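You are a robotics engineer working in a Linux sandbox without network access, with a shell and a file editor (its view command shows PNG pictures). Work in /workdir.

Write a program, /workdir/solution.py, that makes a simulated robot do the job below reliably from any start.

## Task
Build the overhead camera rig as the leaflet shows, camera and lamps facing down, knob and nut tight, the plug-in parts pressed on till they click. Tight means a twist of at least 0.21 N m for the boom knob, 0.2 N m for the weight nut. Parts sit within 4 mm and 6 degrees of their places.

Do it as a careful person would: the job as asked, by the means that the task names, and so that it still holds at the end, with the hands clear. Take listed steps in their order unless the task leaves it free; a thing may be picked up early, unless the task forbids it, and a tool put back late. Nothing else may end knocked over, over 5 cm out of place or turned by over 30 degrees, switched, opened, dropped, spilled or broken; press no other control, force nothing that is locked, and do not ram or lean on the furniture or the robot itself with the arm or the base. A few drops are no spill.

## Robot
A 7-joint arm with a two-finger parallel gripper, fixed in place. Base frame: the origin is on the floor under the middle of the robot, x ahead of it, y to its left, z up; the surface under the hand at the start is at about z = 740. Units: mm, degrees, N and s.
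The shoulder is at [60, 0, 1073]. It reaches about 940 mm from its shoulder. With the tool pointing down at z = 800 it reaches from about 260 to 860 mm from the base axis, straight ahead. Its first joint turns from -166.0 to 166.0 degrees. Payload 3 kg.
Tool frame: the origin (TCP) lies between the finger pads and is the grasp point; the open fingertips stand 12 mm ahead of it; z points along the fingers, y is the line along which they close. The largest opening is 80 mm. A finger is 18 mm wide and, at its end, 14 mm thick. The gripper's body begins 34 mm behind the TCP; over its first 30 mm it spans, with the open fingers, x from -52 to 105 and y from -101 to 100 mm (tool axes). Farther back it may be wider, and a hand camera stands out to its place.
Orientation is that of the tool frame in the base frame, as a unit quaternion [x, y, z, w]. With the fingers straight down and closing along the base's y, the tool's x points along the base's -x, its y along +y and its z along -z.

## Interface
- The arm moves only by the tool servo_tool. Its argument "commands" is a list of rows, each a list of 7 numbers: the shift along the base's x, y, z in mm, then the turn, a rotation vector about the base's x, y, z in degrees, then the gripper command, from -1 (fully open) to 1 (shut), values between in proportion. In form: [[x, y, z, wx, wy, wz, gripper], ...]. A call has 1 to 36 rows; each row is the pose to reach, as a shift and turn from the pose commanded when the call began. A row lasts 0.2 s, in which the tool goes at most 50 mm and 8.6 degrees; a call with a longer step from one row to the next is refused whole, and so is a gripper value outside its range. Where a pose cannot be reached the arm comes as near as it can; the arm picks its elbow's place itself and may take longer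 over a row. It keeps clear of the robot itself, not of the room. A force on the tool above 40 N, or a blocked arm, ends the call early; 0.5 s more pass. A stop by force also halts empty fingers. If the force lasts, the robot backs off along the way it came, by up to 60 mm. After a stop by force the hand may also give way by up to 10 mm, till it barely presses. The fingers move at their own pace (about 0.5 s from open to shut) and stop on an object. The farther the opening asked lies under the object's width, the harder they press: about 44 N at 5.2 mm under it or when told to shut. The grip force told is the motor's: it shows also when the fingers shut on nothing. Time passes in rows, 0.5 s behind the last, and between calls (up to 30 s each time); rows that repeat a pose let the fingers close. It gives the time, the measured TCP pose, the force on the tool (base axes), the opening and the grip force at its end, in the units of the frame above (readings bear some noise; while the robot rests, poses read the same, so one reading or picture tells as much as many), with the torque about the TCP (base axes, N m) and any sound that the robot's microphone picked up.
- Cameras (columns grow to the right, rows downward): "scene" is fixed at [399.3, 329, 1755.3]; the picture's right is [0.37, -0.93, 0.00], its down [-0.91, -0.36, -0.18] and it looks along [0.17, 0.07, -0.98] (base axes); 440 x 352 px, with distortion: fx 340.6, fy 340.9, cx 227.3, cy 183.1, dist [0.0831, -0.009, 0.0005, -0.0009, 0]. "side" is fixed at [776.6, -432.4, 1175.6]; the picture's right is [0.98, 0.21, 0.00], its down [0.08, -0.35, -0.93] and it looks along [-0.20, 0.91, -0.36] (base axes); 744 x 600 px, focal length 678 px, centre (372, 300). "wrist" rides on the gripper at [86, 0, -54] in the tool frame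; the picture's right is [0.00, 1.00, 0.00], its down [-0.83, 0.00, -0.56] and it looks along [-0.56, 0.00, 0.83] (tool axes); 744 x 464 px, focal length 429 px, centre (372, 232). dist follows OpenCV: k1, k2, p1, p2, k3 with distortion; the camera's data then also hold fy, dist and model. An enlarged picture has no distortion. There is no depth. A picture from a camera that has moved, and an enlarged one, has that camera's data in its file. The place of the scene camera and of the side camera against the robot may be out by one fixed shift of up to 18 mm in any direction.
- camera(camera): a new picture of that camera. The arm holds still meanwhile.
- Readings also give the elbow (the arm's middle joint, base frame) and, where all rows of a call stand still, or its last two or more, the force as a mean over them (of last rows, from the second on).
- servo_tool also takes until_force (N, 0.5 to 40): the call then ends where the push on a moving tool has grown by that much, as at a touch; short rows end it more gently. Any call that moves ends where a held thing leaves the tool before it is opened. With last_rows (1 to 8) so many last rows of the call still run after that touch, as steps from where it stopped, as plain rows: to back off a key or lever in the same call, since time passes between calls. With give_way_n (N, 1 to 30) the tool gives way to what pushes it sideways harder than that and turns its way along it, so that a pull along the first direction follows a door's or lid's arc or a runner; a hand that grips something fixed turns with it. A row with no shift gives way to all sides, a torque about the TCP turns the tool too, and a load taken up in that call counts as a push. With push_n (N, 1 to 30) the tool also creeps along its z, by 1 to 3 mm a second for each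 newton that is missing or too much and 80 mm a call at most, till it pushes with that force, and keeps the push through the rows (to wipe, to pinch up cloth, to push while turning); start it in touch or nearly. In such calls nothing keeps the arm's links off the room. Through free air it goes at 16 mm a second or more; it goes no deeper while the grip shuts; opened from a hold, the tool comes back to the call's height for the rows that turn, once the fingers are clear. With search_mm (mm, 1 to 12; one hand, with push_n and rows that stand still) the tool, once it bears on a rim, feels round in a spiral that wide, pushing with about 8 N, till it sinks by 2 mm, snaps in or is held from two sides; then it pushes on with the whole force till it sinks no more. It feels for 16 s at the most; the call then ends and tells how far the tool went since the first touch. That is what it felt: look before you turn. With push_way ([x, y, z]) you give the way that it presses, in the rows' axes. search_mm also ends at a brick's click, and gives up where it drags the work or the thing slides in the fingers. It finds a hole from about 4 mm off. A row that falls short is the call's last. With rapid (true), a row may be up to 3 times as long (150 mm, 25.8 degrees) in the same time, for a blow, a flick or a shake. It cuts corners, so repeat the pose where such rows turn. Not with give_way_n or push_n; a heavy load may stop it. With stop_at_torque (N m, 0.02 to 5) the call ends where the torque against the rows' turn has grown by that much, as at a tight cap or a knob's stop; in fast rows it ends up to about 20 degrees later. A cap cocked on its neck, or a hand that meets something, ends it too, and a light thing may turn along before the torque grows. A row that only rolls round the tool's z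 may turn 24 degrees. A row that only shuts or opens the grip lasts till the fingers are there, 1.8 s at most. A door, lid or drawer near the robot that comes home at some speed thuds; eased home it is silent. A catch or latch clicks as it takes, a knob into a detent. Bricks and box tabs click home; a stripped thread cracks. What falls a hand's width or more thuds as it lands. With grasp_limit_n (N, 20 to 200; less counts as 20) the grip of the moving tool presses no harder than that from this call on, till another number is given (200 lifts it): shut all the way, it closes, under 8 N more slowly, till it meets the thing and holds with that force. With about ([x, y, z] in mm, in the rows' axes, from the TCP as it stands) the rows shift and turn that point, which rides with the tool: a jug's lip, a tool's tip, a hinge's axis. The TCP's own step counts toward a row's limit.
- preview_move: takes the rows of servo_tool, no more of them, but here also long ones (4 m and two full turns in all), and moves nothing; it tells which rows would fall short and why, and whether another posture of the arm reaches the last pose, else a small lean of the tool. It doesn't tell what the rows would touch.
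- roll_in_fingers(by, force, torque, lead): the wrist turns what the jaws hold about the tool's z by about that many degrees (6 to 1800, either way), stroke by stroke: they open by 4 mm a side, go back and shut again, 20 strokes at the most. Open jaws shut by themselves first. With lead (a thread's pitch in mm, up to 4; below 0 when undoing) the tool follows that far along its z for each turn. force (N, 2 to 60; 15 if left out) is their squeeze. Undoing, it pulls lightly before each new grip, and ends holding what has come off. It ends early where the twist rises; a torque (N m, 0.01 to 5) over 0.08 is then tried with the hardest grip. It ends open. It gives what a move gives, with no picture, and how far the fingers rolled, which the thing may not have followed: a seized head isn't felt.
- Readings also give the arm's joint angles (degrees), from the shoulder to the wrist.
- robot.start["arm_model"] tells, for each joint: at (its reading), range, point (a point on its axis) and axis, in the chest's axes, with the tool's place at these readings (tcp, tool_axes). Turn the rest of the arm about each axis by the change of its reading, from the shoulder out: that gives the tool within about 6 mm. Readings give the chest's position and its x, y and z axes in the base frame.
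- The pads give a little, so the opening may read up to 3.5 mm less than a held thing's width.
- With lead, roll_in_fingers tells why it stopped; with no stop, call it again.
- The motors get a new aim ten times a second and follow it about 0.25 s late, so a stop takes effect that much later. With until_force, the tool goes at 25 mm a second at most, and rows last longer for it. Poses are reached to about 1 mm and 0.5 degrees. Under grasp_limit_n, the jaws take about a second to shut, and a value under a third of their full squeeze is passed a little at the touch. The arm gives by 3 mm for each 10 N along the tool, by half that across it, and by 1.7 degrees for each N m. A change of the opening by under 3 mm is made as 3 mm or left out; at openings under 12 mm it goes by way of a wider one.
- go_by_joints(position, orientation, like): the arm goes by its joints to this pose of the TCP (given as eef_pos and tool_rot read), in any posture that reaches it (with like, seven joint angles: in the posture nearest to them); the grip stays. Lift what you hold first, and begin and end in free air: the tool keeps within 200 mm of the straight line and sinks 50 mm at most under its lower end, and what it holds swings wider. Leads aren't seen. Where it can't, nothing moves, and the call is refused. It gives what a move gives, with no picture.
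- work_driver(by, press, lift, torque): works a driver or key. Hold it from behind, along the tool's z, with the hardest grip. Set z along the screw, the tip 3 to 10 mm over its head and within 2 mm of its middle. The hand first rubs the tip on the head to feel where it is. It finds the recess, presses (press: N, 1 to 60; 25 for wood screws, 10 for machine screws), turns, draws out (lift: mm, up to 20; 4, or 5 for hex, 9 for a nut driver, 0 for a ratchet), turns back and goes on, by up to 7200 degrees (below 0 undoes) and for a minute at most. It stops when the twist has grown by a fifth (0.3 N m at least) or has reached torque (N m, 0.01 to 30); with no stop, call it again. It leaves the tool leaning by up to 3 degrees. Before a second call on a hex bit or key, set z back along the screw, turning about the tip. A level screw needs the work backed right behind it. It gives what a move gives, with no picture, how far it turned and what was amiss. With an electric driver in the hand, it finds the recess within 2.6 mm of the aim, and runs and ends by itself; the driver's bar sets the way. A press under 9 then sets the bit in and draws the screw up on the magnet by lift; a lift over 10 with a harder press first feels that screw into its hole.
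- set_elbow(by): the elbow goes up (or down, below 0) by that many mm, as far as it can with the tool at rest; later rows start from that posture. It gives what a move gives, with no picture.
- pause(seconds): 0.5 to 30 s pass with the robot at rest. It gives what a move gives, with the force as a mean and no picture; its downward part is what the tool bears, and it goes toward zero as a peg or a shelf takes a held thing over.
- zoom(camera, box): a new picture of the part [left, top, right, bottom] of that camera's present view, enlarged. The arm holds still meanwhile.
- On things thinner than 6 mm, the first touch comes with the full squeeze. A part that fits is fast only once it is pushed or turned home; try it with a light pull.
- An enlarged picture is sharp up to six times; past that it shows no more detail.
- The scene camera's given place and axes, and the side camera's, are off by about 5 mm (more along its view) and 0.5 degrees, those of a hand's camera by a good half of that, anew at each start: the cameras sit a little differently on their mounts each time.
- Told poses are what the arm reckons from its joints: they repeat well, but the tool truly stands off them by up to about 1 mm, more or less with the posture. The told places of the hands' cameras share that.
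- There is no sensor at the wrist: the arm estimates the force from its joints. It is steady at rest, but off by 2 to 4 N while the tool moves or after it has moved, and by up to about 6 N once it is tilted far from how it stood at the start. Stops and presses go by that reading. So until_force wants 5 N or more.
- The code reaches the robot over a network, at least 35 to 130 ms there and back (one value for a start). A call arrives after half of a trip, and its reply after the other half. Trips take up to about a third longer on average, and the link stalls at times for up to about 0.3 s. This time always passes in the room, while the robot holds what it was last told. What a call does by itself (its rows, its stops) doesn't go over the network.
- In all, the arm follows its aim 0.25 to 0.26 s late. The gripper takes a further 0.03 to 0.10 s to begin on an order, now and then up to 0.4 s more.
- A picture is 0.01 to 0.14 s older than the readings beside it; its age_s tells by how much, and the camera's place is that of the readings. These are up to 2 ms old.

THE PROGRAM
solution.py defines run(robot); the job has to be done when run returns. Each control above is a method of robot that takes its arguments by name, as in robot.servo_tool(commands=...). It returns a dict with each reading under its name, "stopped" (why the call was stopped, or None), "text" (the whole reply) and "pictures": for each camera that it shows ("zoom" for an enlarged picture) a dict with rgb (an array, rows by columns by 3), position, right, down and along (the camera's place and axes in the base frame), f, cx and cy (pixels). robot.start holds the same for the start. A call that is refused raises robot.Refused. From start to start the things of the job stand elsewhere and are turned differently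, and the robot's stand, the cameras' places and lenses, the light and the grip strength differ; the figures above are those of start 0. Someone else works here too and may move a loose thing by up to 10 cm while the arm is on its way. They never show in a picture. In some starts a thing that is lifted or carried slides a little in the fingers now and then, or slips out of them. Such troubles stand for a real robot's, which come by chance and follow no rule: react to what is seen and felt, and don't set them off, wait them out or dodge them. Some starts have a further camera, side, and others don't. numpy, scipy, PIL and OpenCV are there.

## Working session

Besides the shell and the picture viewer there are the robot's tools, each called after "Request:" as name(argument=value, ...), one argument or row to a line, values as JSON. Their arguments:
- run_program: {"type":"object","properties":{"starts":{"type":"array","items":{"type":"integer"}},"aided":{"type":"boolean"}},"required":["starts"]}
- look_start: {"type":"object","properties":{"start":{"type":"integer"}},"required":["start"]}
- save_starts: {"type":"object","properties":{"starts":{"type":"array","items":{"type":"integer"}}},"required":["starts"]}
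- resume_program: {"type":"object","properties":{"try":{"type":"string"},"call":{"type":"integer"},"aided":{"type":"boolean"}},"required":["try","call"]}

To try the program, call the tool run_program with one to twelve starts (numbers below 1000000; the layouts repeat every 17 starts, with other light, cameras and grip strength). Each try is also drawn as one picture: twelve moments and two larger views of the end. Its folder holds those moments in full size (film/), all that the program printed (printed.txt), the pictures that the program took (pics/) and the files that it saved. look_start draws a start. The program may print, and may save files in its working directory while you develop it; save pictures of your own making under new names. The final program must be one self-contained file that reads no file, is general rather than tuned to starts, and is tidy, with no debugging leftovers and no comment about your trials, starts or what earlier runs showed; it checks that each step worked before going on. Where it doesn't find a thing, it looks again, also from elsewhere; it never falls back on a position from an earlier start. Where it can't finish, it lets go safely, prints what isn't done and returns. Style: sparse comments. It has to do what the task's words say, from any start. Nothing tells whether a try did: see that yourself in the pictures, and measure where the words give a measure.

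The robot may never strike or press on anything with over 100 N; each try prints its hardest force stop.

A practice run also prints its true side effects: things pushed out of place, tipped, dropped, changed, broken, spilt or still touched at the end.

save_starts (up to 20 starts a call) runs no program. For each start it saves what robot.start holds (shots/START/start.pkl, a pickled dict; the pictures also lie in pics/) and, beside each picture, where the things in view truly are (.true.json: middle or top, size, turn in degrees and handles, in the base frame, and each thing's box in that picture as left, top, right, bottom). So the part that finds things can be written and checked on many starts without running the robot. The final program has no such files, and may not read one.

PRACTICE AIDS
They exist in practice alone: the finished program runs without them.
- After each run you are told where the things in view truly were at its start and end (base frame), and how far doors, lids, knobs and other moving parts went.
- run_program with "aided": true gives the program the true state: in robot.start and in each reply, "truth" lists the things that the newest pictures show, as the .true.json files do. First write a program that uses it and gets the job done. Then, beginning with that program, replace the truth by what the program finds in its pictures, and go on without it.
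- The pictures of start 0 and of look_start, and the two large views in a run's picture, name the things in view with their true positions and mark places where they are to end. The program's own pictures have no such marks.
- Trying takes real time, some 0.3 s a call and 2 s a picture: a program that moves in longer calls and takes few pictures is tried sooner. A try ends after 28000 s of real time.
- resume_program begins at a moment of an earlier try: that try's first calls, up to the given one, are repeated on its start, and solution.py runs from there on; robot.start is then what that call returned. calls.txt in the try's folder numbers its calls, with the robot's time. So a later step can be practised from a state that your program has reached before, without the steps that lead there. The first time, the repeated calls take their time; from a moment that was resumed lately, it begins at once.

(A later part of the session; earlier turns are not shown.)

```bash
cd /workdir; cat dev/i_plan.py
```

```text
RANDOM = np.random.default_rng(0)


def grid(spans, step, most):
    lines = [np.linspace(lo, hi, min(most, int((hi - lo) / step) // 2 * 2 + 1)) for lo, hi in spans]
    return np.array(list(itertools.product(*lines)))


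@functools.cache
def holds(kind):
    """The tool's poses in a part's frame that grip it, with their widths, costs and a number for each bearing."""
    found = []
    for rank, (axis, width, *spans) in enumerate(kind.grips):
        plane, y = np.delete(np.eye(3), axis, axis=0), np.eye(3)[axis]
        origin = y * kind.shape.middle
        face = grid(spans, 1, 31) @ plane + origin
        tcps = grid([(lo - 10.5, hi + 10.5) for lo, hi in spans], 1.4, 25) @ plane + origin
        for angle, flip in itertools.product(np.radians(np.arange(0, 360, 15)), (1, -1)):
            z = np.array([np.cos(angle), np.sin(angle)]) @ plane
            R = np.c_[np.cross(flip * y, z), flip * y, z]
            u, w = ((face @ way) - (tcps @ way)[:, None] for way in (R[:, 0], z))
            touch = (np.abs(u) < 8.5) & (w > -8.5) & (w < 11.5)
            share = touch / (touch.sum(axis=1, keepdims=True) + 1e-9)
            mean_u, mean_w = (share * u).sum(axis=1), (share * w).sum(axis=1)
            length = np.sqrt(12 * np.abs((share * (u ** 2 + w ** 2)).sum(axis=1) - mean_u ** 2 - mean_w ** 2))
            own = kind.shape.cloud[::3] @ R - (tcps @ R)[:, None]
            fouls = np.any((own[..., 2] < -31) & (np.abs(own[..., 0]) < 25), axis=1)
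            cost = 30 / (length + 0.1) + np.abs(mean_u) / 3 + np.abs(mean_w) / 8 + 1.5 * (rank > 0)
            cost += np.linalg.norm(tcps[:, :2], axis=1) / 12 + 3 * (R[2] @ unit(EYE) > 0.9)
            bearing = len(found) and found[-1][3] + 1
            found += [(pose(tcps[i], R), width, cost[i], bearing) for i in np.flatnonzero((length > 6) & ~fouls)]
    return [np.array(column) for column in zip(*found)]


def lean_cost(degrees):
    return degrees / 25 + (degrees / 45) ** 3


@dataclasses.dataclass
class Stance:
    """How the hand stands at a part: back leads the open hand away, lift the loaded one."""

    T: np.ndarray
    load: Load
    opening: float
    back: np.ndarray
    lift: float
    q: np.ndarray
    cost: float

    @property
    def tool(self):
        return self.T @ self.load.hold


class Stand:
    """The poses that a part may have at one end of a move, among other things; a seat has a lead.

    whim adds chance to the costs, so that a move that failed is planned otherwise the next time.
    """

    def __init__(self, chain, bench, kind, poses, others, lead=None, whim=0):
        self.chain, self.bench, self.kind, self.lead, self.whim = chain, bench, kind, lead, whim
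        self.poses = np.array([T @ S for T in poses for S in kind.alike()])
        self.room = bench.room(others)

    def rough_costs(self):
        """For each pose and hold the cost of the hand's lean; infinite where the hand is too low."""
        H, widths = holds(self.kind)[:2]
        floors, index = np.unique(self.poses[:, 2].round(3), axis=0, return_inverse=True)
        costs = []
        for floor in floors - (0, 0, 0, self.bench.height):
            planes = floor @ H
            leaning = lean(-planes[:, :3])
            ok = (leaning < 78) & (planes[:, 3] > 13)
            ok[ok] = hand(int(widths.max()) + 8).above(planes[ok]) > -0.05
            costs.append(np.where(ok, lean_cost(leaning), np.inf))
        costs = np.array(costs, np.float32)[index.ravel()]
        if self.lead:
            costs[:, Hull(finger_boxes(40), self.kind.skirt).above(H[:, 2]) < -0.05] = np.inf
            if self.kind.joint == "screw":
                costs[:, (H[:, 2, 2] > -0.99) | (np.linalg.norm(H[:, :2, 3], axis=1) > 0.1)] = np.inf
        return costs

    def stance(self, T, load):
        """The stance for one pose and hold, or None."""
        tool, lift = T @ load.hold, (self.lead or 12) + 8
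        free = ((q, s) for q, s in self.chain.postures(tool) if self.room.spare_round(self.chain.forward(q)[1]) > 2)
        q, strain = next(free, (None, None))
        if q is None:
            return None
        if self.lead and self.kind.joint == "screw":
            if min(self.room.spare(hand(int(load.width) + 8), tool @ S) for S in self.kind.alike(30)) < -2:
                return None
        own = apply(inv(load.hold), self.kind.shape.cloud)

        def spare(shift, opening, loaded=False):
            moved = shifted(tool, shift)
            there, strain = self.chain.posture(moved, q, 5)
            if strain > 14 or np.abs(there - q).max() > 40:
                return -1
            room = self.room.spare_for(moved, self.chain.forward(there)[1], opening, load if loaded else None)
            return room if loaded else min(room, 5 + hand(opening).spare(own - shift @ tool[:3, :3]) * 10)

        for clear in (4,) if self.lead else (7, 4):
            opening = int(min(load.width + 2 * clear, 80))
            room = spare(0 * Z, opening)
            if room < -0.05 or spare(lift * Z, load.width, True) < 0:
                continue
            for back in (-tool[:3, 2], Z):
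                if all(spare(far * back, opening) >= 0 for far in (60, 30, 12)):
                    cost = strain / 2 + lean_cost(lean(-tool[:3, 2])) + 2 * (1 - room / 6).clip(0)
                    return Stance(T, load, opening, 60 * back, lift, q, cost + (clear < 7 and not self.lead))
        return None

    def best(self, load):
        """The cheapest stance for a hold, or None."""
        tools, hull = self.poses @ load.hold, hand(int(min(load.width + 8, 80)))
        easy = np.full(len(tools), np.inf)
        for i, tool in enumerate(tools):
            low = hull.above(tool[2] - (0, 0, 0, self.bench.height)) < -0.05
            if tool[2, 2] < -0.15 and not low and self.room.spare(hull, tool) > -0.05:
                easy[i] = self.chain.posture(tool)[1] / 2 + lean_cost(lean(-tool[:3, 2]))
        chance, best, best_cost = self.whim * RANDOM.random(len(tools)), None, np.inf
        for i in np.argsort(easy + chance):
            if easy[i] + chance[i] >= best_cost - 0.3:
                break
            stance = self.stance(self.poses[i], load)
            if stance and stance.cost + chance[i] < best_cost:
                best, best_cost = stance, stance.cost + chance[i]
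        return best


def transfer(*stands, patience=12):
    """The cheapest stances, one at each stand, that share a hold; None if there are none."""
    kind = stands[0].kind
    H, widths, costs, bearings = holds(kind)
    costs = costs + stands[0].whim * RANDOM.random(bearings.max() + 1)[bearings]
    least = costs + sum(stand.rough_costs().min(axis=0) for stand in stands)
    tried, best, best_cost = {}, None, np.inf
    for i in np.argsort(least):
        if least[i] >= best_cost - 0.5 or (best and patience < 2):
            break
        alike = tried.setdefault(bearings[i], [])
        if len(alike) > 2 or any(np.linalg.norm(H[i, :3, 3] - p) < 4 for p in alike):
            continue
        alike.append(H[i, :3, 3])
        patience -= bool(best)
        stances = []
        for stand in stands:
            stances.append(stand.best(Load(kind, H[i], widths[i])))
            if not stances[-1]:
                break
        else:
            cost = costs[i] + sum(stance.cost for stance in stances)
            if cost < best_cost:
                best, best_cost = stances, cost
    return best


def roomy_sites(bench, shoulder, things):
    """Poses for the rig's base, the best first: well on the table and out of the arm's way to the things."""
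    P, inland = bench.spots()
    P = P[(inland(P) > 90) & (np.abs(np.linalg.norm((P - shoulder)[:, :2], axis=1) - 550) < 150)]
    cloud = np.vstack([apply(T, shape.corners) for shape, T in things])[:, :2]
    lanes = cKDTree(np.vstack([cloud + far * unit(shoulder[:2] - cloud) for far in range(0, 250, 40)]))
    P = P[cKDTree(cloud).query(P[:, :2])[0] > 100]
    yaws = np.radians(np.arange(0, 360, 15))
    outline = np.array([[0, 0, 0], [-90, 0, 0], [70, 0, 0], [145, 70, 0], [145, -70, 0]])
    F = P[:, None, None] + outline @ spins(Z, yaws).transpose(0, 2, 1)
    reach = np.abs(np.linalg.norm((F - shoulder)[..., :2], axis=-1) - 550).max(axis=2)
    mark = lanes.query(F[..., :2])[0].clip(0, 150).mean(axis=2) + inland(F).min(axis=2).clip(0, 160)
    mark = mark - (reach - 140).clip(0) - 0.1 * np.linalg.norm(P[:, :2] - cloud.mean(axis=0), axis=1)[:, None]
    sites = []
    while len(sites) < 5 and mark.max(initial=-np.inf) > -np.inf:
        i, k = np.unravel_index(mark.argmax(), mark.shape)
        sites.append(pose(P[i], spins(Z, yaws[k])))
        mark[np.ix_(np.linalg.norm(P - P[i], axis=1) < 100, np.cos(yaws - yaws[k]) > 0)] = -np.inf
    return sites


def parking_spots(bench, shoulder, things, kind, near):
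    """A few free places on the table that are easy to reach."""
    P, inland = bench.spots()
    cloud = np.vstack([apply(T, shape.cloud) for shape, T in things])
    room = cKDTree(cloud[:, :2]).query(P[:, :2])[0] - kind.shape.radius
    high = cKDTree(np.vstack([cloud[cloud[:, 2] > bench.height + 70, :2], shoulder[:2]])).query(P[:, :2])[0]
    reach = np.abs(np.linalg.norm((P - shoulder)[:, :2], axis=1) - 540)
    mark = room.clip(0, 90) + high.clip(0, 200) / 2 + inland(P).clip(0, 150) / 2 - (reach - 60).clip(0)
    mark -= 0.1 * np.linalg.norm(P - near, axis=1)
    mark[(room < 20) | (inland(P) < kind.shape.radius + 30)] = -np.inf
    spots = []
    while len(spots) < 3 and mark.max(initial=-np.inf) > -np.inf:
        spots.append(P[mark.argmax()])
        mark[np.linalg.norm(P - spots[-1], axis=1) < 90] = -np.inf
    return spots


def find_way(chain, room, start, goal, opening, load):
    """Postures between which the arm can swing to a goal, each with the speed that the room there allows."""
    ends = [chain.forward(q) for q in (start, goal)]
    given = [min(12, room.spare_for(*end, opening, load)) - 1 for end in ends]
    nodes = [start, goal]
    for q, (T, _) in zip((start, goal), ends):
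        inward = unit((chain.shoulder - T[:3, 3]) * (1, 1, 0))
        high, aside = max(chain.shoulder[2] + 90 - T[2, 3], 20) * Z, np.cross(inward, Z)
        ways = [50 * Z, 120 * Z, high, -70 * T[:3, 2], -160 * T[:3, 2], 70 * inward + 50 * Z, 120 * inward + high,
                60 * aside + 50 * Z, -60 * aside + 50 * Z]
        home = pose(chain.shoulder + 100 * Z - 430 * inward, np.c_[inward, aside, -Z])
        options = [chain.posture(shifted(T, way), q, 8) for way in ways] + [chain.posture(home)]
        nodes += [there for there, strain in options if strain < 14]
    spots = np.array([chain.forward(q)[0][:3, 3] for q in nodes])
    lengths = np.linalg.norm(spots - spots[:, None], axis=2) + np.abs(nodes - np.array(nodes)[:, None]).max(axis=2)
    costs, speeds = lengths + 90, {}

    def speed(a, b):
        n, pace = int(lengths[a, b] + np.abs(nodes[a] - nodes[b]).max()) // 12 + 2, 1.0
        for s in RANDOM.permutation(n + 1) / n:
            T, balls = chain.forward(nodes[a] + s * (nodes[b] - nodes[a]))
            far = np.array([sum(gap(T, end[0])) for end in ends])
            spare = room.spare_for(T, balls, opening, load)
            near_self = np.linalg.norm((T[:3, 3] - chain.shoulder)[:2]) < 250
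            if near_self or T[2, 2] > -0.1 or spare < min(8, *(given + 0.08 * (far - 250).clip(0))):
                return 0
            pace = pace if spare > min(11, *(given + 0.15 * far)) else 0.3
        return pace

    while True:
        far, before = dijkstra(costs, indices=1, return_predecessors=True)
        if far[0] == np.inf:
            return []
        way = [0]
        while way[-1] != 1:
            way.append(before[way[-1]])
        legs = list(zip(way, way[1:]))
        leg = next((leg for leg in legs if leg not in speeds), None)
        if not leg:
            return [(nodes[leg[1]], speeds[leg]) for leg in legs]
        speeds[leg] = speeds[leg[::-1]] = speed(*leg)
        costs[leg] = costs[leg[::-1]] = costs[leg] / speeds[leg] ** 2 if speeds[leg] else np.inf


class Part:
    """A place in the rig, and the pose of the thing that is meant for it (None while unknown)."""

    def __init__(self, kind, parent=None, at=(0, 0, 0), lead=0):
        self.kind, self.parent, self.at, self.lead = kind, parent, at, lead
        self.T, self.last, self.fast, self.misses = None, None, kind.joint == "loose", 0
        self.built = self.perched = self.tumbled = self.missing = self.blocked = False

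    def lose(self, near):
        self.T, self.last, self.built, self.perched = None, near.copy(), False, False

    @property
    def item(self):
        return self.kind.shape, self.T

    @property
    def seat(self):
        return self.parent.T @ pose(self.at)


def parts_list():
    """The parts in the leaflet's order; the lead is how far each slides into its seat."""
    base = Part(BASE)
    thick = Part(THICK, base, (0, 0, 20), 21)
    thin = Part(THIN, thick, (0, 0, 85), 19)
    boom = Part(BOOM, thin, (0, 0, 79.8), 32)
    camera = Part(CAMERA, boom, (135, 0, -8.1), 23)
    microphone = Part(MICROPHONE, boom, (62, 0, 13.6), 11)
    return [
        base, thick, thin, boom, Part(KNOB, thin, (0, 0, 99.6), 13),
        *(Part(WEIGHT, boom, (-70, 0, 13.6 + 10 * k), 42 - 10 * k) for k in range(3)),
        Part(NUT, boom, (-70, 0, 43.6), 12), camera, Part(BATTERY, camera, (0, 0, 38), 5),
        *(Part(LAMP, boom, (135, side * 62, -2.2), 14) for side in (1, -1)),
        microphone, Part(WINDSHIELD, microphone, (0, 0, 30), 18)]


def assembled(parts, site):
    """The parts' poses in the finished rig."""
    poses = {parts[0]: site}
    for part in parts[1:]:
        poses[part] = poses[part.parent] @ pose(part.at)
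    return poses


def effort(chain, bench, parts, site, limit):
    """How much work it is to build at a site, up to a limit, and the parts that would be out of reach there."""
    now, blocked, total = {part: part.T for part in parts}, [], 0
    for part, seat in assembled(parts, site).items():
        T, now[part] = now[part], None
        if part.parent and total < limit:
            others = [(p.kind.shape, U) for p, U in now.items() if U is not None]
            source = [] if T is None else [Stand(chain, bench, part.kind, [T], others)]
            target = Stand(chain, bench, part.kind, [seat], others, part.lead)
            stances = transfer(*source, target, patience=1)
            if stances:
                total += sum(stance.cost for stance in stances) / 8
            elif not transfer(target, patience=1):
                total += 100
            else:
                total += 3
                blocked += [] if transfer(*source, patience=1) else [part]
        now[part] = seat
    return total, blocked
```

```bash
cd /workdir; cat dev/j_eyes.py
```

```text
TABLE = 740.0
# The share of a model's edges that the pictures must bear out.
AGREE = 0.42
# Turn from the middle, distance and outward lean of the hand for looking over the table.
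NEAR_ROW, FAR_ROW = [(-18, 400, -12), (18, 400, -12)], [(20, 520, 5), (0, 520, 5), (-20, 520, 5)]
FURTHER_ROWS = [[(-42, 500, 0), (-40, 380, -20), (0, 370, -28)], [(40, 380, -20), (42, 500, 0), (8, 620, -15)]]


class Scout:
    """Moves the arm about and keeps track of where things are."""

    def __init__(self, robot):
        self.arm, self.parts = Arm(robot), parts_list()
        self.chain, self.base, self.charted = self.arm.chain, self.parts[0], False
        scene = camera_of(robot.start["pictures"]["scene"])
        self.bench = Bench(TABLE, scene[:3, 3] + scene[:3, 2] * (TABLE - scene[2, 3]) / scene[2, 2])

    def things(self, *without):
        return [part.item for part in self.parts if part.T is not None and part not in without]

    def rig(self, *without):
        return [part.item for part in self.parts if part.built and part not in without]

    def bearing(self, point):
        return np.degrees(np.arctan2(*(point - self.chain.shoulder)[1::-1]))

    def room(self):
        headroom = [] if self.charted else [[0, 0, 1, -self.bench.height - 125]]
        return self.bench.room(self.things(), headroom)

    def look(self):
        view = self.arm.look()
        if self.arm.load:
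            view.blinds.append((self.arm.load.kind.shape, view.tool @ inv(self.arm.load.hold)))
        return view

    def travel(self, tool, like=None):
        """Go through free air to a pose, or close to it."""
        arm = self.arm
        goal, strain = self.chain.posture(tool, like, 5)
        way = strain < 20 and find_way(self.chain, self.room(), arm.q, goal, arm.opening, arm.load)
        if not way:
            raise NoWay("there is no free way for the arm")
        for q, speed in way:
            for share in np.arange(np.abs(q - arm.q)[:3].max() // 45 + 1, 0, -1):
                step = arm.q + (q - arm.q) / share
                arm.swing(step, speed)
                if np.abs(arm.q - step).max() > 10:
                    arm.repose(step)
        if max(gap(arm.tool, tool)) > 1.5:
            log("travel off", np.round(gap(arm.tool, tool), 1), arm.q, goal)  # DEV
            arm.line(tool)

    def look_from(self, tools, like=None):
        """Views from those of the poses that the arm gets to."""
        views = []
        for tool in tools:
            try:
                self.travel(tool, like)
            except NoWay:
                continue
            views.append(self.look())
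        return views

    def overlook(self, stations, middle):
        tools = []
        if not self.arm.load:
            self.arm.open(0)
        for swing, far, outward in stations:
            R = turn(Z, self.bearing(middle) + swing)
            height = 410 + (self.arm.load.kind.shape.radius if self.arm.load else 0)
            spot = np.r_[self.chain.shoulder[:2], self.bench.height + height] + far * R[:, 0]
            tools.append(pose(spot, R @ turn(Y, -outward) @ DOWN))
        return self.look_from(tools)

    def circle(self, point, angles, distances=(230, 290, 360)):
        """Views of a point from several sides, each given by a turn and an outward lean of the hand."""
        room, tools = self.room(), []
        for swing, outward in angles:
            for share, far in itertools.product((1, 0.6), distances):
                R = turn(Z, self.bearing(point) + swing * share) @ turn(Y, -outward) @ DOWN
                tool = pose(point - R @ apply(self.arm.mount, far * Z), R)
                q, strain = self.chain.posture(tool)
                if strain < 8 and room.spare_for(*self.chain.forward(q), self.arm.opening, self.arm.load) > 12:
                    tools.append(tool)
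                    break
        return self.look_from(tools)

    def identify(self, kind, views, tumbled=False):
        """Give the parts of a kind whose places are unknown the best sightings in the views."""
        wanted = [part for part in self.parts if part.kind is kind and part.T is None]
        others, rests, found = self.things() + self.bench.boards, kind.rests if tumbled else kind.rests[:1], []
        for k, rest in enumerate(rests if wanted else ()):
            rest = shifted(rest, self.bench.height * Z)
            seen = sight(kind, [rest], views, others, self.bench.centre, len(wanted) + 2)
            if tumbled and self.base.T is not None:
                raised = sight(kind, [shifted(rest, 20 * Z)], views, [i for i in others if i[0] is not BASE.shape],
                               self.bench.centre, 3, "black")
                seen += [(m, T) for m, T in raised if gap(T @ pose(kind.shape.middle), self.base.T)[0] < 75]
            found += [(mark - 0.03 * (k > 0), T) for mark, T in seen]
        log("identify", kind.name, sorted((round(m, 2) for m, T in found), reverse=True)[:5])  # DEV
        for mark, T in sorted(found, key=lambda f: -f[0]):
            inner = kind.shape.middle + 0.6 * (kind.shape.cloud - kind.shape.middle)
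            taken = any(shape.depth(apply(inv(U) @ T, inner)).max() > 0 for shape, U in self.things())
            if wanted and mark > 0.38 and not taken:
                part = wanted.pop(0)
                part.T, part.tumbled, part.missing = T, tumbled, False
                self.bench.claim(kind.shape, T)

    def survey(self):
        """Find the leaflet and the parts, and learn how the camera sits on the hand."""
        arm, bench, views, leaflet = self.arm, self.bench, [], None
        arm.line(shifted(arm.tool, max(bench.height + 410 - arm.tool[2, 3], 0) * Z), 40)
        for stations in (NEAR_ROW + FAR_ROW, *FURTHER_ROWS):
            views += self.overlook(stations, bench.centre)
            if not bench.boards and (leaflet := find_leaflet(views[2:], bench.height)):
                bench.add_leaflet(*leaflet)
            self.identify(BASE, views)
            if leaflet and self.base.T is not None:
                break
        else:
            raise Trouble("the leaflet or the base is not to be seen")
        close = self.circle(apply(self.base.T, 20 * Z), [(-75, -10), (0, -30), (0, 8), (75, -10)])
        self.calibrate(views, close, 2.0)
        for kind in (BOOM, THICK, CAMERA, KNOB, BATTERY, WINDSHIELD, WEIGHT, LAMP, NUT, MICROPHONE, THIN):
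            self.identify(kind, views)
        bench.chart(views, self.things())
        for part in self.parts:
            if part.T is None and not part.missing:
                self.search(part)
        self.charted = True
        rise = self.touch_table() - bench.height
        bench.height += rise
        for part in self.parts:
            part.T = None if part.T is None else shifted(part.T, rise * Z)
        self.calibrate(views, close, 0.3)

    def calibrate(self, views, close, doubt):
        for _ in range(2):
            self.base.T = polish(BASE, self.base.T, close or views, [], (3, 1.5, 0.7), range(0, 90, 10))[1]
            self.arm.mount = calibrated(self.arm.mount, self.base.T, views + close, self.bench.height, doubt)
            for view in views + close:
                view.remount(self.arm.mount)

    def touch_table(self):
        """The table's height as the fingertips feel it."""
        arm = self.arm
        for spot in parking_spots(self.bench, self.chain.shoulder, self.things(), CAMERA, self.base.T[:3, 3]):
            tool = pose(spot + 12 * Z, turn(Z, self.bearing(spot)) @ DOWN)
            q = self.chain.posture(tool)[0]
            if q is not None and self.room().spare_for(shifted(tool, 8 * Z), self.chain.forward(q)[1], 0) > 5:
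                self.travel(shifted(tool, 25 * Z))
                arm.line(shifted(tool, 7 * Z), 5)
                arm.line(shifted(tool, -8 * Z), 0.6, until_force=6)
                height, touched = arm.tool[2, 3] - 12, arm.stopped
                log("table", height, arm.force, touched)  # DEV
                arm.line(shifted(tool, 40 * Z))
                if touched and abs(height - self.bench.height) < 5:
                    return height
        return self.bench.height

    def search(self, part):
        """Look round a part's last place, then over the whole table, till it is seen."""
        views = []
        for stations in (None, NEAR_ROW + FAR_ROW, *FURTHER_ROWS):
            if stations:
                views += self.overlook(stations, self.bench.centre)
            elif part.last is not None:
                spot = np.r_[part.last[:2], self.bench.height]
                views += self.circle(spot, [(-60, -5), (0, -25), (60, -5)], (330, 400, 470))
            if views:
                if self.base.built and self.track(views, 16) < AGREE and stations:
                    self.find_rig(views)
                self.refresh(views)
                for kind in dict.fromkeys(p.kind for p in self.parts if p.T is None):
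                    self.identify(kind, views, tumbled=True)
            if part.T is not None:
                return
        for other in self.parts:
            other.missing = other.T is None

    def find_rig(self, views):
        """Find the base anew, and with it all that is built on it."""
        base = self.base
        others = [p.item for p in self.parts if p.T is not None and not p.built] + self.bench.boards
        found = sight(BASE, [shifted(BASE.rests[0], self.bench.height * Z)], views, others, self.bench.centre)
        mark, T = max(found, key=lambda f: f[0], default=(0, None))
        if mark > 0.3:
            self.shift_rig(nearest_alike(BASE, T, base.T) @ inv(base.T))
            self.bench.claim(*base.item)
        self.track(views, 40)

    def shift_rig(self, D):
        for part in self.parts:
            if part.built or part.perched:
                part.T = D @ part.T

    def refresh(self, views, *without):
        """Forget the places of loose parts that should show in the views and don't."""
        for part in self.parts:
            if part.T is not None and not (part.built or part.perched) and part not in without:
                others, kind = self.things(part), part.kind
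                shown = [v for v in views if v.sees(apply(part.T, kind.shape.corners), others).mean() > 0.85]
                if shown:
                    edge, T = polish(kind, part.T, shown, others, (2, 1))
                    paint = match(kind, T, uncovered(shown, others))
                    if edge * np.sqrt(paint) < 0.27:
                        log("gone", kind.name, edge, paint)  # DEV
                        part.lose(part.T[:3, 3])

    def track(self, views, doubt=0):
        """Fit the rig, which may have turned by some degrees, to the views; gives the share of edges that agree."""
        fits = []
        for angle in range(-doubt, doubt + 1, 8) if self.rig() else ():
            start = nudged(np.eye(4), np.r_[0, 0, 0, 0, 0, angle], self.base.T[:3, 3])
            sigmas = (6, 3, 1.5, 0.8) if doubt else (2.5, 1.2, 0.6)
            D, score = fit([(s, start @ T) for s, T in self.rig()], views, (3, 3, 0.5, 0.05, 0.05, 2), (), sigmas)
            fits.append((score - abs(angle) / 1000, D @ start))
        score, D = max(fits, key=lambda f: f[0], default=(0, None))
        log("track", round(score, 2), D is None or np.round(gap(D @ self.base.T, self.base.T), 1))  # DEV
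        if score > AGREE:
            self.shift_rig(D)
        return score

    def examine(self, part, views):
        """Fit a loose part to close views; if it may have tumbled, try its other ways of resting too."""
        kind, others = part.kind, self.things(part)
        if part.perched:
            D, edge = fit([part.item], views, (2, 2, 2, 3, 3, 4), others, (2, 1, 0.5))
            fits = [(edge, D @ part.T)]
        else:
            turns = (0, -10, 10, 180) if abs(part.T[2, 2]) < 0.7 else (0, -10, 10) if kind.symmetry else (0,)
            fits = [polish(kind, part.T, views, others, (3, 1.5, 0.7, 0.4), turns)]
        for rest in kind.rests if part.tumbled and not part.perched else ():
            T = shifted(rest, (*apply(part.T, kind.shape.middle)[:2], apply(part.T, kind.shape.corners)[:, 2].min()))
            fits.append(polish(kind, T, views, others, (3, 1.5, 0.7, 0.4), swings(kind, T)))
        proofs = [evidence(kind, T, views, others) * (1 if k else 1.1) for k, (_, T) in enumerate(fits)]
        edge, T = fits[np.argmax(proofs)]
        paint = match(kind, T, uncovered(views, others))
        log("examine", kind.name, round(edge, 2), round(paint, 2), np.round(proofs), np.round(gap(T, part.T), 1))  # DEV
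        if edge < 0.3 or paint < 0.3:
            part.lose(part.T[:3, 3])
            raise Trouble(f"the {kind.name} is not where it was")
        part.T = nearest_alike(kind, T, part.T)

    def gauge(self, views):
        """Measure how the held part sits in the fingers."""
        load = self.arm.load
        views = [view.at(np.eye(4)) for view in views]
        for view in views:
            del view.blinds[1:]
        T, shape, about = inv(load.hold), load.kind.shape, (np.zeros(3), 250)
        D, firm = fit([(shape, T)], views, (0.8, 0.4, 0.3, 0.3, 0.8, 0.6), (), (1, 0.5, 0.3), within=about)
        best = firm + 0.06, D @ T
        down = -self.arm.tool[2, :3]
        for slide, swing in ((0, 0), (4, 0), (8, 0), (14, 0), (2, -9), (2, 9)):
            start = nudged(T, np.r_[slide * down * (1, 0, 1), 0, swing, 0], np.zeros(3))
            D, score = fit([(shape, start)], views, (3, 0.5, 3, 0.5, 6, 1), (), (2, 1, 0.5, 0.3), within=about)
            best = max(best, (score, D @ start), key=lambda b: b[0])
        log("gauge", round(firm, 2), round(best[0], 2), (best[1] @ load.hold)[:3, 3], rotvec(best[1] @ load.hold))  # DEV
        if best[0] > AGREE + 0.08:
            load.hold = inv(best[1])

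    def lookouts(self, view, tool, q, point, target):
        """Two poses near the given one, turned the same, from which a target's edges near a point show well."""
        side, room, options = unit(tool[:3, 1] * (1, 1, 0)), self.room(), []
        for ahead, aside, up in itertools.product((-35, 0, 35), (-50, -25, 0, 25, 50), (8, 35)):
            T = shifted(tool, ahead * np.cross(side, Z) + aside * side + up * Z)
            there, strain = self.chain.posture(T, q, 5)
            if strain < 12 and room.spare_for(*self.chain.forward(there), self.arm.opening, self.arm.load) > 3:
                moved = view.at(T)
                P = moved.edges(*target.item, self.rig(target))[0]
                shown = np.exp(-np.sum((P - point) ** 2, axis=1) / 35 ** 2).sum()
                options.append((shown / np.linalg.norm(moved.eye - point), unit(moved.eye - point), T))
        if not options:
            return [tool]
        first = max(options, key=lambda o: o[0])
        second = max(options, key=lambda o: o[0] * min(np.linalg.norm(o[1] - first[1]), 0.45))
        return sorted((first[2], second[2]), key=lambda T: gap(T, self.arm.tool)[0])
```

```bash
cd /workdir; cat dev/k_job.py dev/z_dev.py
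```

```text
PITCH, TWIST, THREAD = 1.25, 0.38, 7.5


class Handler(Scout):
    """Picks parts up and puts them down."""

    def __init__(self, robot):
        super().__init__(robot)
        self.site, self.carried, self.way_out, self.whim = None, None, Z, 0

    def future(self):
        """The parts that are yet to come on the rig, at their places."""
        poses = assembled(self.parts, self.base.T if self.base.built else self.site)
        return [(part.kind.shape, T) for part, T in poses.items() if not part.built]

    def stand(self, part, poses, lead=None, more=()):
        return Stand(self.chain, self.bench, part.kind, poses, [*self.things(part), *more], lead, self.whim)

    def creep(self, tool, step=4.0):
        """A slow straight move that gives up at a touch."""
        for _ in range(3):
            self.arm.line(tool, step, until_force=7)
            if not self.arm.stopped:
                return self.arm.reach(tool, step)
        if gap(self.arm.tool, tool)[0] > 1.5:
            raise Trouble("the hand met something")

    def take(self, part, stance):
        """Grip and lift a part; False if things turn out to lie otherwise than planned for."""
        arm, planned, known = self.arm, part.T, len(self.things())
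        self.way_out = Z
        self.travel(shifted(stance.tool, stance.back), stance.q)
        arm.open(stance.opening)
        views = [self.look()]
        self.examine(part, views)
        self.refresh(views, part)
        far, angle = gap(*(T @ pose(part.kind.shape.middle) for T in (planned, part.T)))
        if far > 4 or angle > 6 or len(self.things()) < known:
            return False
        self.way_out = unit(stance.back)
        self.creep(shifted(part.T @ inv(planned) @ stance.tool, stance.back * 0.5))
        self.examine(part, views + [self.look()])
        self.creep(part.T @ inv(planned) @ stance.tool)
        arm.open(stance.load.width - 2.5 if part.kind.soft else 0)
        log("grip", part.kind.name, stance.load.width, arm.opening, arm.squeeze, arm.force)  # DEV
        if abs(arm.opening + 0.5 - stance.load.width) > 4:
            arm.open(stance.opening)
            raise Trouble(f"the fingers missed the {part.kind.name}")
        arm.load, self.carried = dataclasses.replace(stance.load, width=arm.opening), part
        self.gauge([self.look()])
        if part.perched:
            arm.line(shifted(arm.tool, part.lead * Z), 3, until_force=12)
            if arm.stopped:
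                self.let_go(part, stance)
                raise Trouble(f"the {part.kind.name} is stuck")
        part.lose(arm.tool[:3, 3])
        self.way_out = Z
        arm.line(shifted(arm.tool, stance.lift * Z), 8)
        return True

    def press(self, goal, force, idle, slant=0 * Z):
        """Go down till the hand bears with a force or there is a click; gives the height left above the goal."""
        arm, touch = self.arm, np.inf
        for _ in range(30):
            felt, left = arm.force - idle, arm.tool[2, 3] - goal[2, 3]
            if "snap" in arm.sounds or felt[2] > force or left < -4:
                break
            if felt[2] < 4 and 1.5 < left < touch - 3:
                arm.line(shifted(arm.tool, -(left + 0.5) * Z), 1.2, until_force=6)
                touch = arm.tool[2, 3] - goal[2, 3]
            else:
                side = (felt - felt[2] * slant)[:2]
                arm.shift((*(side - side.clip(-3, 3)) * 0.12, -np.clip((force - felt[2]) / 3, 0.8, 2)))
        log("press", force, arm.force - idle, arm.tool[:3, 3] - goal[:3, 3], arm.sounds)  # DEV
        return arm.tool[2, 3] - goal[2, 3]

    def ease(self, idle):
        """Give way till the hand barely bears on anything."""
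        for _ in range(4):
            felt = self.arm.force - idle
            if np.linalg.norm(felt) > 5:
                self.arm.shift(felt * (0.12, 0.12, 0.35))

    def let_go(self, part, stance):
        arm = self.arm
        part.T, self.way_out = arm.tool @ inv(arm.load.hold), unit(stance.back)
        arm.open(stance.opening)
        arm.line(shifted(arm.tool, stance.back), 10)

    def set_down(self, part, stance):
        """Put the held part on the table."""
        arm = self.arm
        self.travel(shifted(stance.T @ arm.load.hold, (stance.lift + 10) * Z), stance.q)
        self.gauge([self.look()])
        goal = stance.T @ arm.load.hold
        arm.reach(shifted(goal, 12 * Z), 6)
        idle, arm.sounds = arm.force, ""
        if self.press(goal, 5 + 20 * (part is self.base), idle) > 8:
            raise Trouble(f"the {part.kind.name} does not get down on the table")
        self.let_go(part, stance)
        part.T, part.blocked, part.tumbled = stance.T, False, abs(stance.T[2, 2]) < 0.7 or part.tumbled
        self.bench.claim(*part.item)
        self.examine(part, [self.look()])

    def parking(self, part, rest, spot):
        """The stand for a part at a free spot; a lying one points across the arm, which can then lean along it."""
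        heading = np.arctan2(rest[1, 2], rest[0, 2])
        if abs(rest[2, 2]) < 0.7:
            yaws = np.radians(self.bearing(spot) + np.array([90, -90, 60, -60, 120, -120])) - heading
        else:
            yaws = np.radians(np.arange(0, 360 / part.kind.symmetry, 30) if part.kind.symmetry else [0])
        rest = shifted(rest, self.bench.height * Z)
        more = [] if part is self.base else self.future()
        return self.stand(part, [placed(rest, (*spot[:2], yaw)) for yaw in yaws], more=more)

    def spots_for(self, part, near):
        return parking_spots(self.bench, self.chain.shoulder, self.things(part) + self.future(), part.kind, near)

    def move_aside(self, part):
        """Set a part down where it is easier to take, more upright if that can be done; False if it can't be moved."""
        source = self.stand(part, [part.T])
        if transfer(source, patience=1):
            rests = [r for r in sorted(part.kind.rests, key=lambda r: -r[2, 2]) if r[2, 2] > part.T[2, 2] - 0.5]
            for rest, spot in itertools.product(rests, self.spots_for(part, part.T[:3, 3])):
                stances = transfer(source, self.parking(part, rest, spot), patience=4)
                if stances:
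                    log("aside", part.kind.name, spot, round(rest[2, 2]), [round(s.cost, 1) for s in stances])  # DEV
                    if self.take(part, stances[0]):
                        self.set_down(part, stances[1])
                    return True
        return False

    def unload(self):
        """Put the held part down at a free spot, in one of its ways of resting if that can be done."""
        arm, part = self.arm, self.carried
        spots = self.spots_for(part, arm.tool[:3, 3])
        for rest, spot in itertools.product(part.kind.rests, spots):
            stance = self.parking(part, rest, spot).best(arm.load)
            if stance:
                return self.set_down(part, stance)
        for spot in spots:
            with contextlib.suppress(NoWay):
                R = turn(Z, self.bearing(spot) - self.bearing(arm.tool[:3, 3])) @ arm.tool[:3, :3]
                self.travel(pose(spot + (2 * part.kind.shape.radius + 60) * Z, R))
                return self.lay_down()
        raise Trouble(f"there is no place to put the {part.kind.name} down")

    def lay_down(self):
        """Lower the held part till it bears on something, and leave it there."""
        arm = self.arm
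        arm.line(shifted(arm.tool, (self.bench.height - arm.tool[2, 3]) * Z), 3, until_force=6)
        arm.open(arm.opening + 14)
        self.carried.lose(arm.tool[:3, 3])
        arm.line(shifted(arm.tool, -80 * arm.tool[:3, 2]), 10)

    def make_room(self, part):
        """Move a loose neighbour that keeps the hand from a part."""
        loose = [p for p in self.parts[1:] if p is not part and p.T is not None and not p.built]
        for other in sorted(loose, key=lambda p: gap(p.T, part.T)[0])[:4]:
            without = Stand(self.chain, self.bench, part.kind, [part.T], self.things(part, other))
            if transfer(without, patience=1) and self.move_aside(other):
                return
        raise Trouble(f"the hand can't get at the {part.kind.name}")


class Builder(Handler):
    """Puts the parts on in their order, checking each."""

    def fetch(self, part):
        """One move that brings a part nearer to its seat; gives the stance there once the part is in hand."""
        twins = [p for p in self.parts if p.kind is part.kind and not p.built and p.T is not None]
        for twin in [part] if part.perched else sorted(twins, key=lambda p: gap(p.T, self.base.T)[0]):
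            stances = transfer(self.stand(twin, [twin.T]), self.stand(twin, [part.seat], part.lead))
            if stances:
                part.T, twin.T, part.tumbled, twin.tumbled = twin.T, part.T, twin.tumbled, part.tumbled
                log("fetch", part.kind.name, [(round(s.cost, 1), round(lean(-s.tool[:3, 2]))) for s in stances], stances[0].load.hold[:3, 3])  # DEV
                return stances[1] if self.take(part, stances[0]) else None
        if not self.move_aside(part):
            self.make_room(part)
        return None

    def aim(self, part, stance):
        """Look at the held part and its seat from close by; gives the seat, turned as the stance has it."""
        arm, parent = self.arm, part.parent
        above = shifted(nearest_alike(part.kind, part.seat, stance.T) @ arm.load.hold, (part.lead + 6) * Z)
        tools = self.lookouts(self.look(), above, stance.q, apply(part.seat, part.lead * Z), parent)
        views = self.look_from(tools, stance.q)
        if not views:
            raise NoWay(f"there is no way to the seat of the {part.kind.name}")
        self.gauge(views)
        if self.track(views) < AGREE + 0.1 and self.track(views, 16) < AGREE:
            self.find_rig(self.overlook(NEAR_ROW + FAR_ROW, self.bench.centre))
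            raise Trouble("the rig is not where it was")
        return nearest_alike(part.kind, self.seat_in(views, part), stance.T)

    def seat_in(self, views, part):
        """A part's seat, measured on the nearby edges of what bears it."""
        parent, within = part.parent, (apply(part.seat, part.lead / 2 * Z), 55)
        others = self.rig(parent, part) + ([(part.kind.shape, part.seat)] if part.T is not None else [])
        D, score = fit([parent.item], views, (1, 1, 0.6, 0.3, 0.3, 2), others, (1.2, 0.6, 0.3), within=within)
        log("aim", round(score, 2), (D @ part.seat - part.seat)[:3, 3], rotvec(D))  # DEV
        return D @ part.seat if score > AGREE else part.seat

    def slant(self, part):
        """The sideways share of a push on a part that keeps the rig from tipping."""
        lever = part.seat[:3, 3] - self.base.T[:3, 3]
        return 0.4 * lever * (1, 1, 0) / max(lever[2], 200)

    def insert(self, part, goal, idle):
        """Let the held part into its seat, feeling for the opening if it bears on the rim."""
        arm, rest = self.arm, THREAD if part.kind.joint == "screw" else 0
        for force, feel in ((8, False), (12, False), (10, True), (10, True)):
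            if feel:
                self.ease(idle)
                arm.shift(rows=2, push_n=10, push_way=[0, 0, -1], search_mm=3)
            left = self.press(goal, force, idle)
            if "snap" in arm.sounds or (-4 < left < rest + 2.5 and gap(arm.tool, shifted(goal, left * Z))[0] < 5):
                return
        self.ease(idle)
        arm.line(shifted(arm.tool, (part.lead + 10 - left) * Z), 4, until_force=15)
        raise Trouble(f"the {part.kind.name} does not go in")

    def put_on(self, part, stance):
        """Bring the held part over its seat, let it in and make it fast."""
        arm, joint = self.arm, part.kind.joint
        seat = self.aim(part, stance)
        self.travel(shifted(seat @ arm.load.hold, (part.lead + 6) * Z), stance.q)
        self.gauge([self.look()])
        goal = seat @ arm.load.hold
        arm.reach(shifted(goal, (part.lead + 3) * Z), 4)
        idle, arm.sounds = arm.force, ""
        self.insert(part, goal, idle)
        if part.kind.soft:
            arm.grip = 1 - 18 / 40
            arm.shift()
        if joint == "snap":
            self.press(goal, 31, idle, self.slant(part))
            part.fast = "snap" in arm.sounds
        self.ease(idle)
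        part.T, part.perched = shifted(seat, THREAD * Z * (joint == "screw")), True
        if joint == "screw":
            arm.open(stance.opening)
            self.screw_down(part)
        else:
            self.let_go(part, stance)

    def over(self, part, height, opening):
        """Bring the upright hand over a part on the rig; gives its pose with the TCP at a height on the part."""
        room, best = self.bench.room(self.things(part)), (-np.inf, None, None)
        for yaw in range(0, 360, 15):
            tool = pose(apply(part.T, height * Z), turn(Z, yaw) @ DOWN)
            q, strain = self.chain.posture(tool)
            if strain < 11:
                mark = min(room.spare_for(*self.chain.forward(q), opening), 6) - strain - abs(q[6] - self.arm.q[6]) / 60
                best = max(best, (mark, tool, q), key=lambda b: b[0])
        if best[1] is None:
            raise Trouble(f"the arm can't stand over the {part.kind.name}")
        self.way_out = Z
        self.travel(shifted(best[1], 45 * Z), best[2])
        self.arm.open(opening)
        return best[1]

    def screw_down(self, part):
        """Turn a knob or nut till it is tight; one that went tight before it was down is first undone."""
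        arm, lowest = self.arm, part.seat[2, 3] + 15.5
        spot = apply(part.T, 15.5 * Z)
        for by in [-720] * part.fast + [1800] + [900] * 4:
            arm.reach(pose(spot, turn(Z, rotvec(arm.tool[:3, :3] @ DOWN)[2]) @ DOWN), 5)
            arm.roll(by, np.sign(by) * PITCH, TWIST * (1 if by > 0 else 1.5))
            log("roll", arm.stopped, arm.tool[:3, 3] - part.seat[:3, 3], arm.sounds, DEV["tail"])  # DEV
            spot[2] = max(min(arm.tool[2, 3], lowest + THREAD), lowest)
            part.fast = by > 0 and "twist" in str(arm.stopped)
            if by > 0 and arm.stopped:
                break
        arm.open(part.kind.grips[0][1] + 10)
        arm.line(shifted(arm.tool, 60 * Z), 10)

    def push_home(self, part):
        """Press on a plug-in part with the shut fingers, harder than any of them needs."""
        arm = self.arm
        tool = self.over(part, part.kind.shape.size[2] + 12, 0)
        self.creep(shifted(tool, 6 * Z))
        idle, arm.sounds = arm.force, ""
        self.press(tool, 33, idle, self.slant(part))
        part.fast = "snap" in arm.sounds or (arm.force - idle)[2] > 33
        self.ease(idle)
        arm.line(shifted(tool, 50 * Z), 10)

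    def judge(self, part, views):
        """Find a part at or just above its seat; it counts as built if it is fast and home."""
        seat, kind, fits = self.seat_in(views, part), part.kind, []
        for up in (0, 4, 8, 14):
            start = shifted(seat, up * Z)
            D, score = fit([(kind.shape, start)], views, (1.5, 1.5, 3, 2, 2, 3), self.rig(part), (2, 1, 0.5))
            fits.append((score - 0.003 * up, D @ start))
        score, T = max(fits, key=lambda f: f[0])
        paint = match(kind, T, uncovered(views, []))
        off, angle = apply(T, kind.shape.middle) - apply(seat, kind.shape.middle), gap(T, seat)[1]
        log("judge", kind.name, round(score, 2), round(paint, 2), off, round(angle, 1), part.fast)  # DEV
        part.T, part.perched = T, score > 0.35 and paint > 0.3
        home = np.linalg.norm(off) < 3.2 and off[2] < (2.5 if kind.joint == "loose" else 1.5) and angle < 5.5
        part.built = part.perched and part.fast and home
        if part.built:
            found = inv(seat) @ T
            part.T = part.seat @ pose(found[:3, 3] * (1, 1, 0), turn(Z, rotvec(found)[2]))

    def inspect(self, part):
        """Look at a part that should be on its seat, from near by and, if that leaves a doubt, from all round."""
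        arm, views = self.arm, [self.look()]
        top = apply(part.seat, part.kind.shape.size[2] * Z)
        views += self.look_from(self.lookouts(views[0], arm.tool, arm.q, top, part), arm.q)
        self.track(views)
        self.judge(part, views)
        if not part.perched or (part.fast and not part.built):
            views += self.circle(top, [(-70, 0), (0, -20), (70, 0)], (180, 240, 300))
            self.track(views, 16)
            self.judge(part, views)
        if not part.perched:
            part.lose(top)
            part.fast = part.kind.joint == "loose"

    def advance(self, part):
        """One step towards a part being home."""
        joint, near = part.kind.joint, part.perched and gap(part.T, part.seat)[0]
        if self.arm.load:
            stance = self.stand(part, [part.seat], part.lead).best(self.arm.load)
            if not stance:
                return self.unload()
            self.put_on(part, stance)
        elif part.perched and joint == "screw" and near < THREAD + 2.5:
            self.over(part, 15.5, part.kind.grips[0][1] + 12)
            self.screw_down(part)
        elif part.perched and joint == "snap" and near < 3.5:
            self.push_home(part)
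        elif stance := self.fetch(part):
            self.put_on(part, stance)
        else:
            return None
        return self.inspect(part)

    def regroup(self, part):
        """Get the hand out of whatever it was doing, and see what became of the part."""
        arm, carried = self.arm, self.carried
        if carried and carried.T is None and not arm.load and not carried.missing:
            carried.lose(arm.tool[:3, 3])
            arm.open(min(carried.kind.grips[0][1] + 12, 80))
        if self.room().spare_for(*self.chain.forward(arm.q), arm.opening, arm.load) < 10:
            arm.line(shifted(arm.tool, 40 * self.way_out), 4, until_force=12)
        if part is carried and part.parent and part.parent.built and not arm.load:
            if part.perched or (part.T is None and np.linalg.norm((part.last - part.seat[:3, 3])[:2]) < 50):
                part.T = part.seat if part.T is None else part.T
                self.inspect(part)

    def persist(self, part, step, done):
        """Repeat a step till it is done, looking for lost parts and recovering from mishaps on the way."""
        searches = 0
        for _ in range(24):
            if done():
                return
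            lost = [p for p in self.parts if p.T is None and (p is part or not p.missing)]
            self.whim = 2 * max(part.misses - 1, 0)
            try:
                if self.arm.load and (self.carried is not part or part.misses % 3 == 0 or step != self.advance):
                    self.unload()
                elif lost and not self.arm.load:
                    searches += part.missing
                    self.search(lost[0])
                else:
                    step(part)
            except Trouble as trouble:
                log("TROUBLE", trouble, self.arm.tool[:3, 3].round(), self.arm.opening, self.arm.squeeze)  # DEV
                part.misses += 1
                if part.misses > 8:
                    raise
                with contextlib.suppress(Trouble):
                    self.regroup(part)
            if searches > 0 and part.missing:
                raise Trouble(f"the {part.kind.name} is not to be seen")
        raise Trouble(f"the {part.kind.name} does not get to its place")

    def choose_site(self):
        """Choose where the rig will stand and point, and note the parts that it would put out of reach."""
        best = (np.inf, [], None)
        for S in BASE.alike():
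            site = self.base.T @ S
            best = min(best, (*effort(self.chain, self.bench, self.parts, site, best[0]), site), key=lambda b: b[0])
        for site in roomy_sites(self.bench, self.chain.shoulder, self.things(self.base)) if best[0] > 16 else ():
            work, blocked = effort(self.chain, self.bench, self.parts, site, best[0] - 4)
            best = min(best, (work + 4, blocked, site), key=lambda b: b[0])
        log("site", round(best[0], 1), best[2][:3, 3], best[2][:3, 0], gap(best[2], self.base.T)[0], [p.kind.name for p in best[1]])  # DEV
        self.site = best[2]
        for part in best[1]:
            part.blocked = True

    def place_base(self, base):
        if gap(base.T, self.site)[0] < 15:
            base.T, base.built = nearest_alike(BASE, base.T, self.site), True
            return
        stances = transfer(self.stand(base, [base.T]), self.stand(base, [self.site]))
        if not stances:
            self.site = nearest_alike(BASE, base.T, self.site)
        elif self.take(base, stances[0]):
            self.set_down(base, stances[1])

    def clear_away(self, part):
        part.blocked = self.move_aside(part) and part.blocked

    def review(self):
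        """Look the whole rig over for parts that have been knocked off."""
        views = self.circle(apply(self.parts[3].T, (70, 0, 20)), [(-70, 0), (0, -20), (70, 0)], (260, 320, 380))
        self.track(views)
        for part in self.parts[9:] if views else ():
            self.judge(part, views)
            if not part.built:
                self.inspect(part)

    def work(self):
        self.survey()
        self.choose_site()
        self.persist(self.base, self.place_base, lambda: self.base.built)
        for part in self.parts:
            self.persist(part, self.clear_away, lambda: not part.blocked)
        for _ in range(2):
            for part in self.parts[1:]:
                self.persist(part, self.advance, lambda: part.built)
            self.review()
            if all(part.built for part in self.parts):
                break

    def retire(self):
        """Put down what is held and lift the hand clear."""
        with contextlib.suppress(Trouble):
            if self.arm.load:
                self.unload()
        with contextlib.suppress(Trouble):
            if self.arm.load:
                self.lay_down()
            self.overlook(NEAR_ROW[:1], self.bench.centre)


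def run(robot):
    builder = Builder(robot)
    try:
        builder.work()
    except Trouble as trouble:
        print(f"Stopped: {trouble}.")
    builder.retire()
    undone = [part.kind.name for part in builder.parts if not part.built]
    print("Not done: " + ", ".join(undone) if undone else "The rig is built.")


import pickle, time, traceback
from PIL import Image
np.set_printoptions(precision=1, suppress=True, linewidth=200)
LOG = open("log.txt", "w")
DEV = dict(n=0, t=0, job=None, truth={})
def log(*a): print(f"{DEV['t']:.0f}|{DEV['n']}", *a, file=LOG, flush=True)
_note, _look, _init, _run = Arm.note, Scout.look, Scout.__init__, run
def note(self, reply):
    _note(self, reply); DEV["t"] = reply["time"]; DEV["tail"] = reply.get("fingers rolled"); DEV["text"] = " ".join(str(reply.get("text", ""))[:330].split())
    if reply.get("heard") or self.stopped and "push" not in self.stopped and "force" not in self.stopped: log("  reply", str(self.stopped)[:90], reply.get("heard"))
def look(self):
    v = _look(self); DEV["n"] += 1; name = f"v{DEV['n']:03d}"
    Image.fromarray(v.rgb).save(name + ".jpg", quality=97)
    L = self.arm.load
    pickle.dump(dict(f=v.f, cx=v.centre[0] + .5, cy=v.centre[1] + .5, tool=v.tool, mount=v.mount, opening=self.arm.opening, q=self.arm.q,
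        load=L and (L.kind.name, L.hold), parts=[(p.T, p.built) for p in self.parts], table=self.bench.height, flags=[(p.perched, p.fast, p.tumbled) for p in self.parts]), open(name + ".pkl", "wb"))
    return v
def init(self, robot): _init(self, robot); DEV["job"] = self
Arm.note, Scout.look, Scout.__init__ = note, look, init
def run(robot):
    try: _run(robot)
    except Exception: log(traceback.format_exc()); print("CRASH", traceback.format_exc()[-300:])
    pickle.dump({k: v for k, v in vars(DEV["job"].bench).items() if k != "boards"}, open("bench.pkl", "wb"))
    log("END cpu", round(time.process_time()))
```

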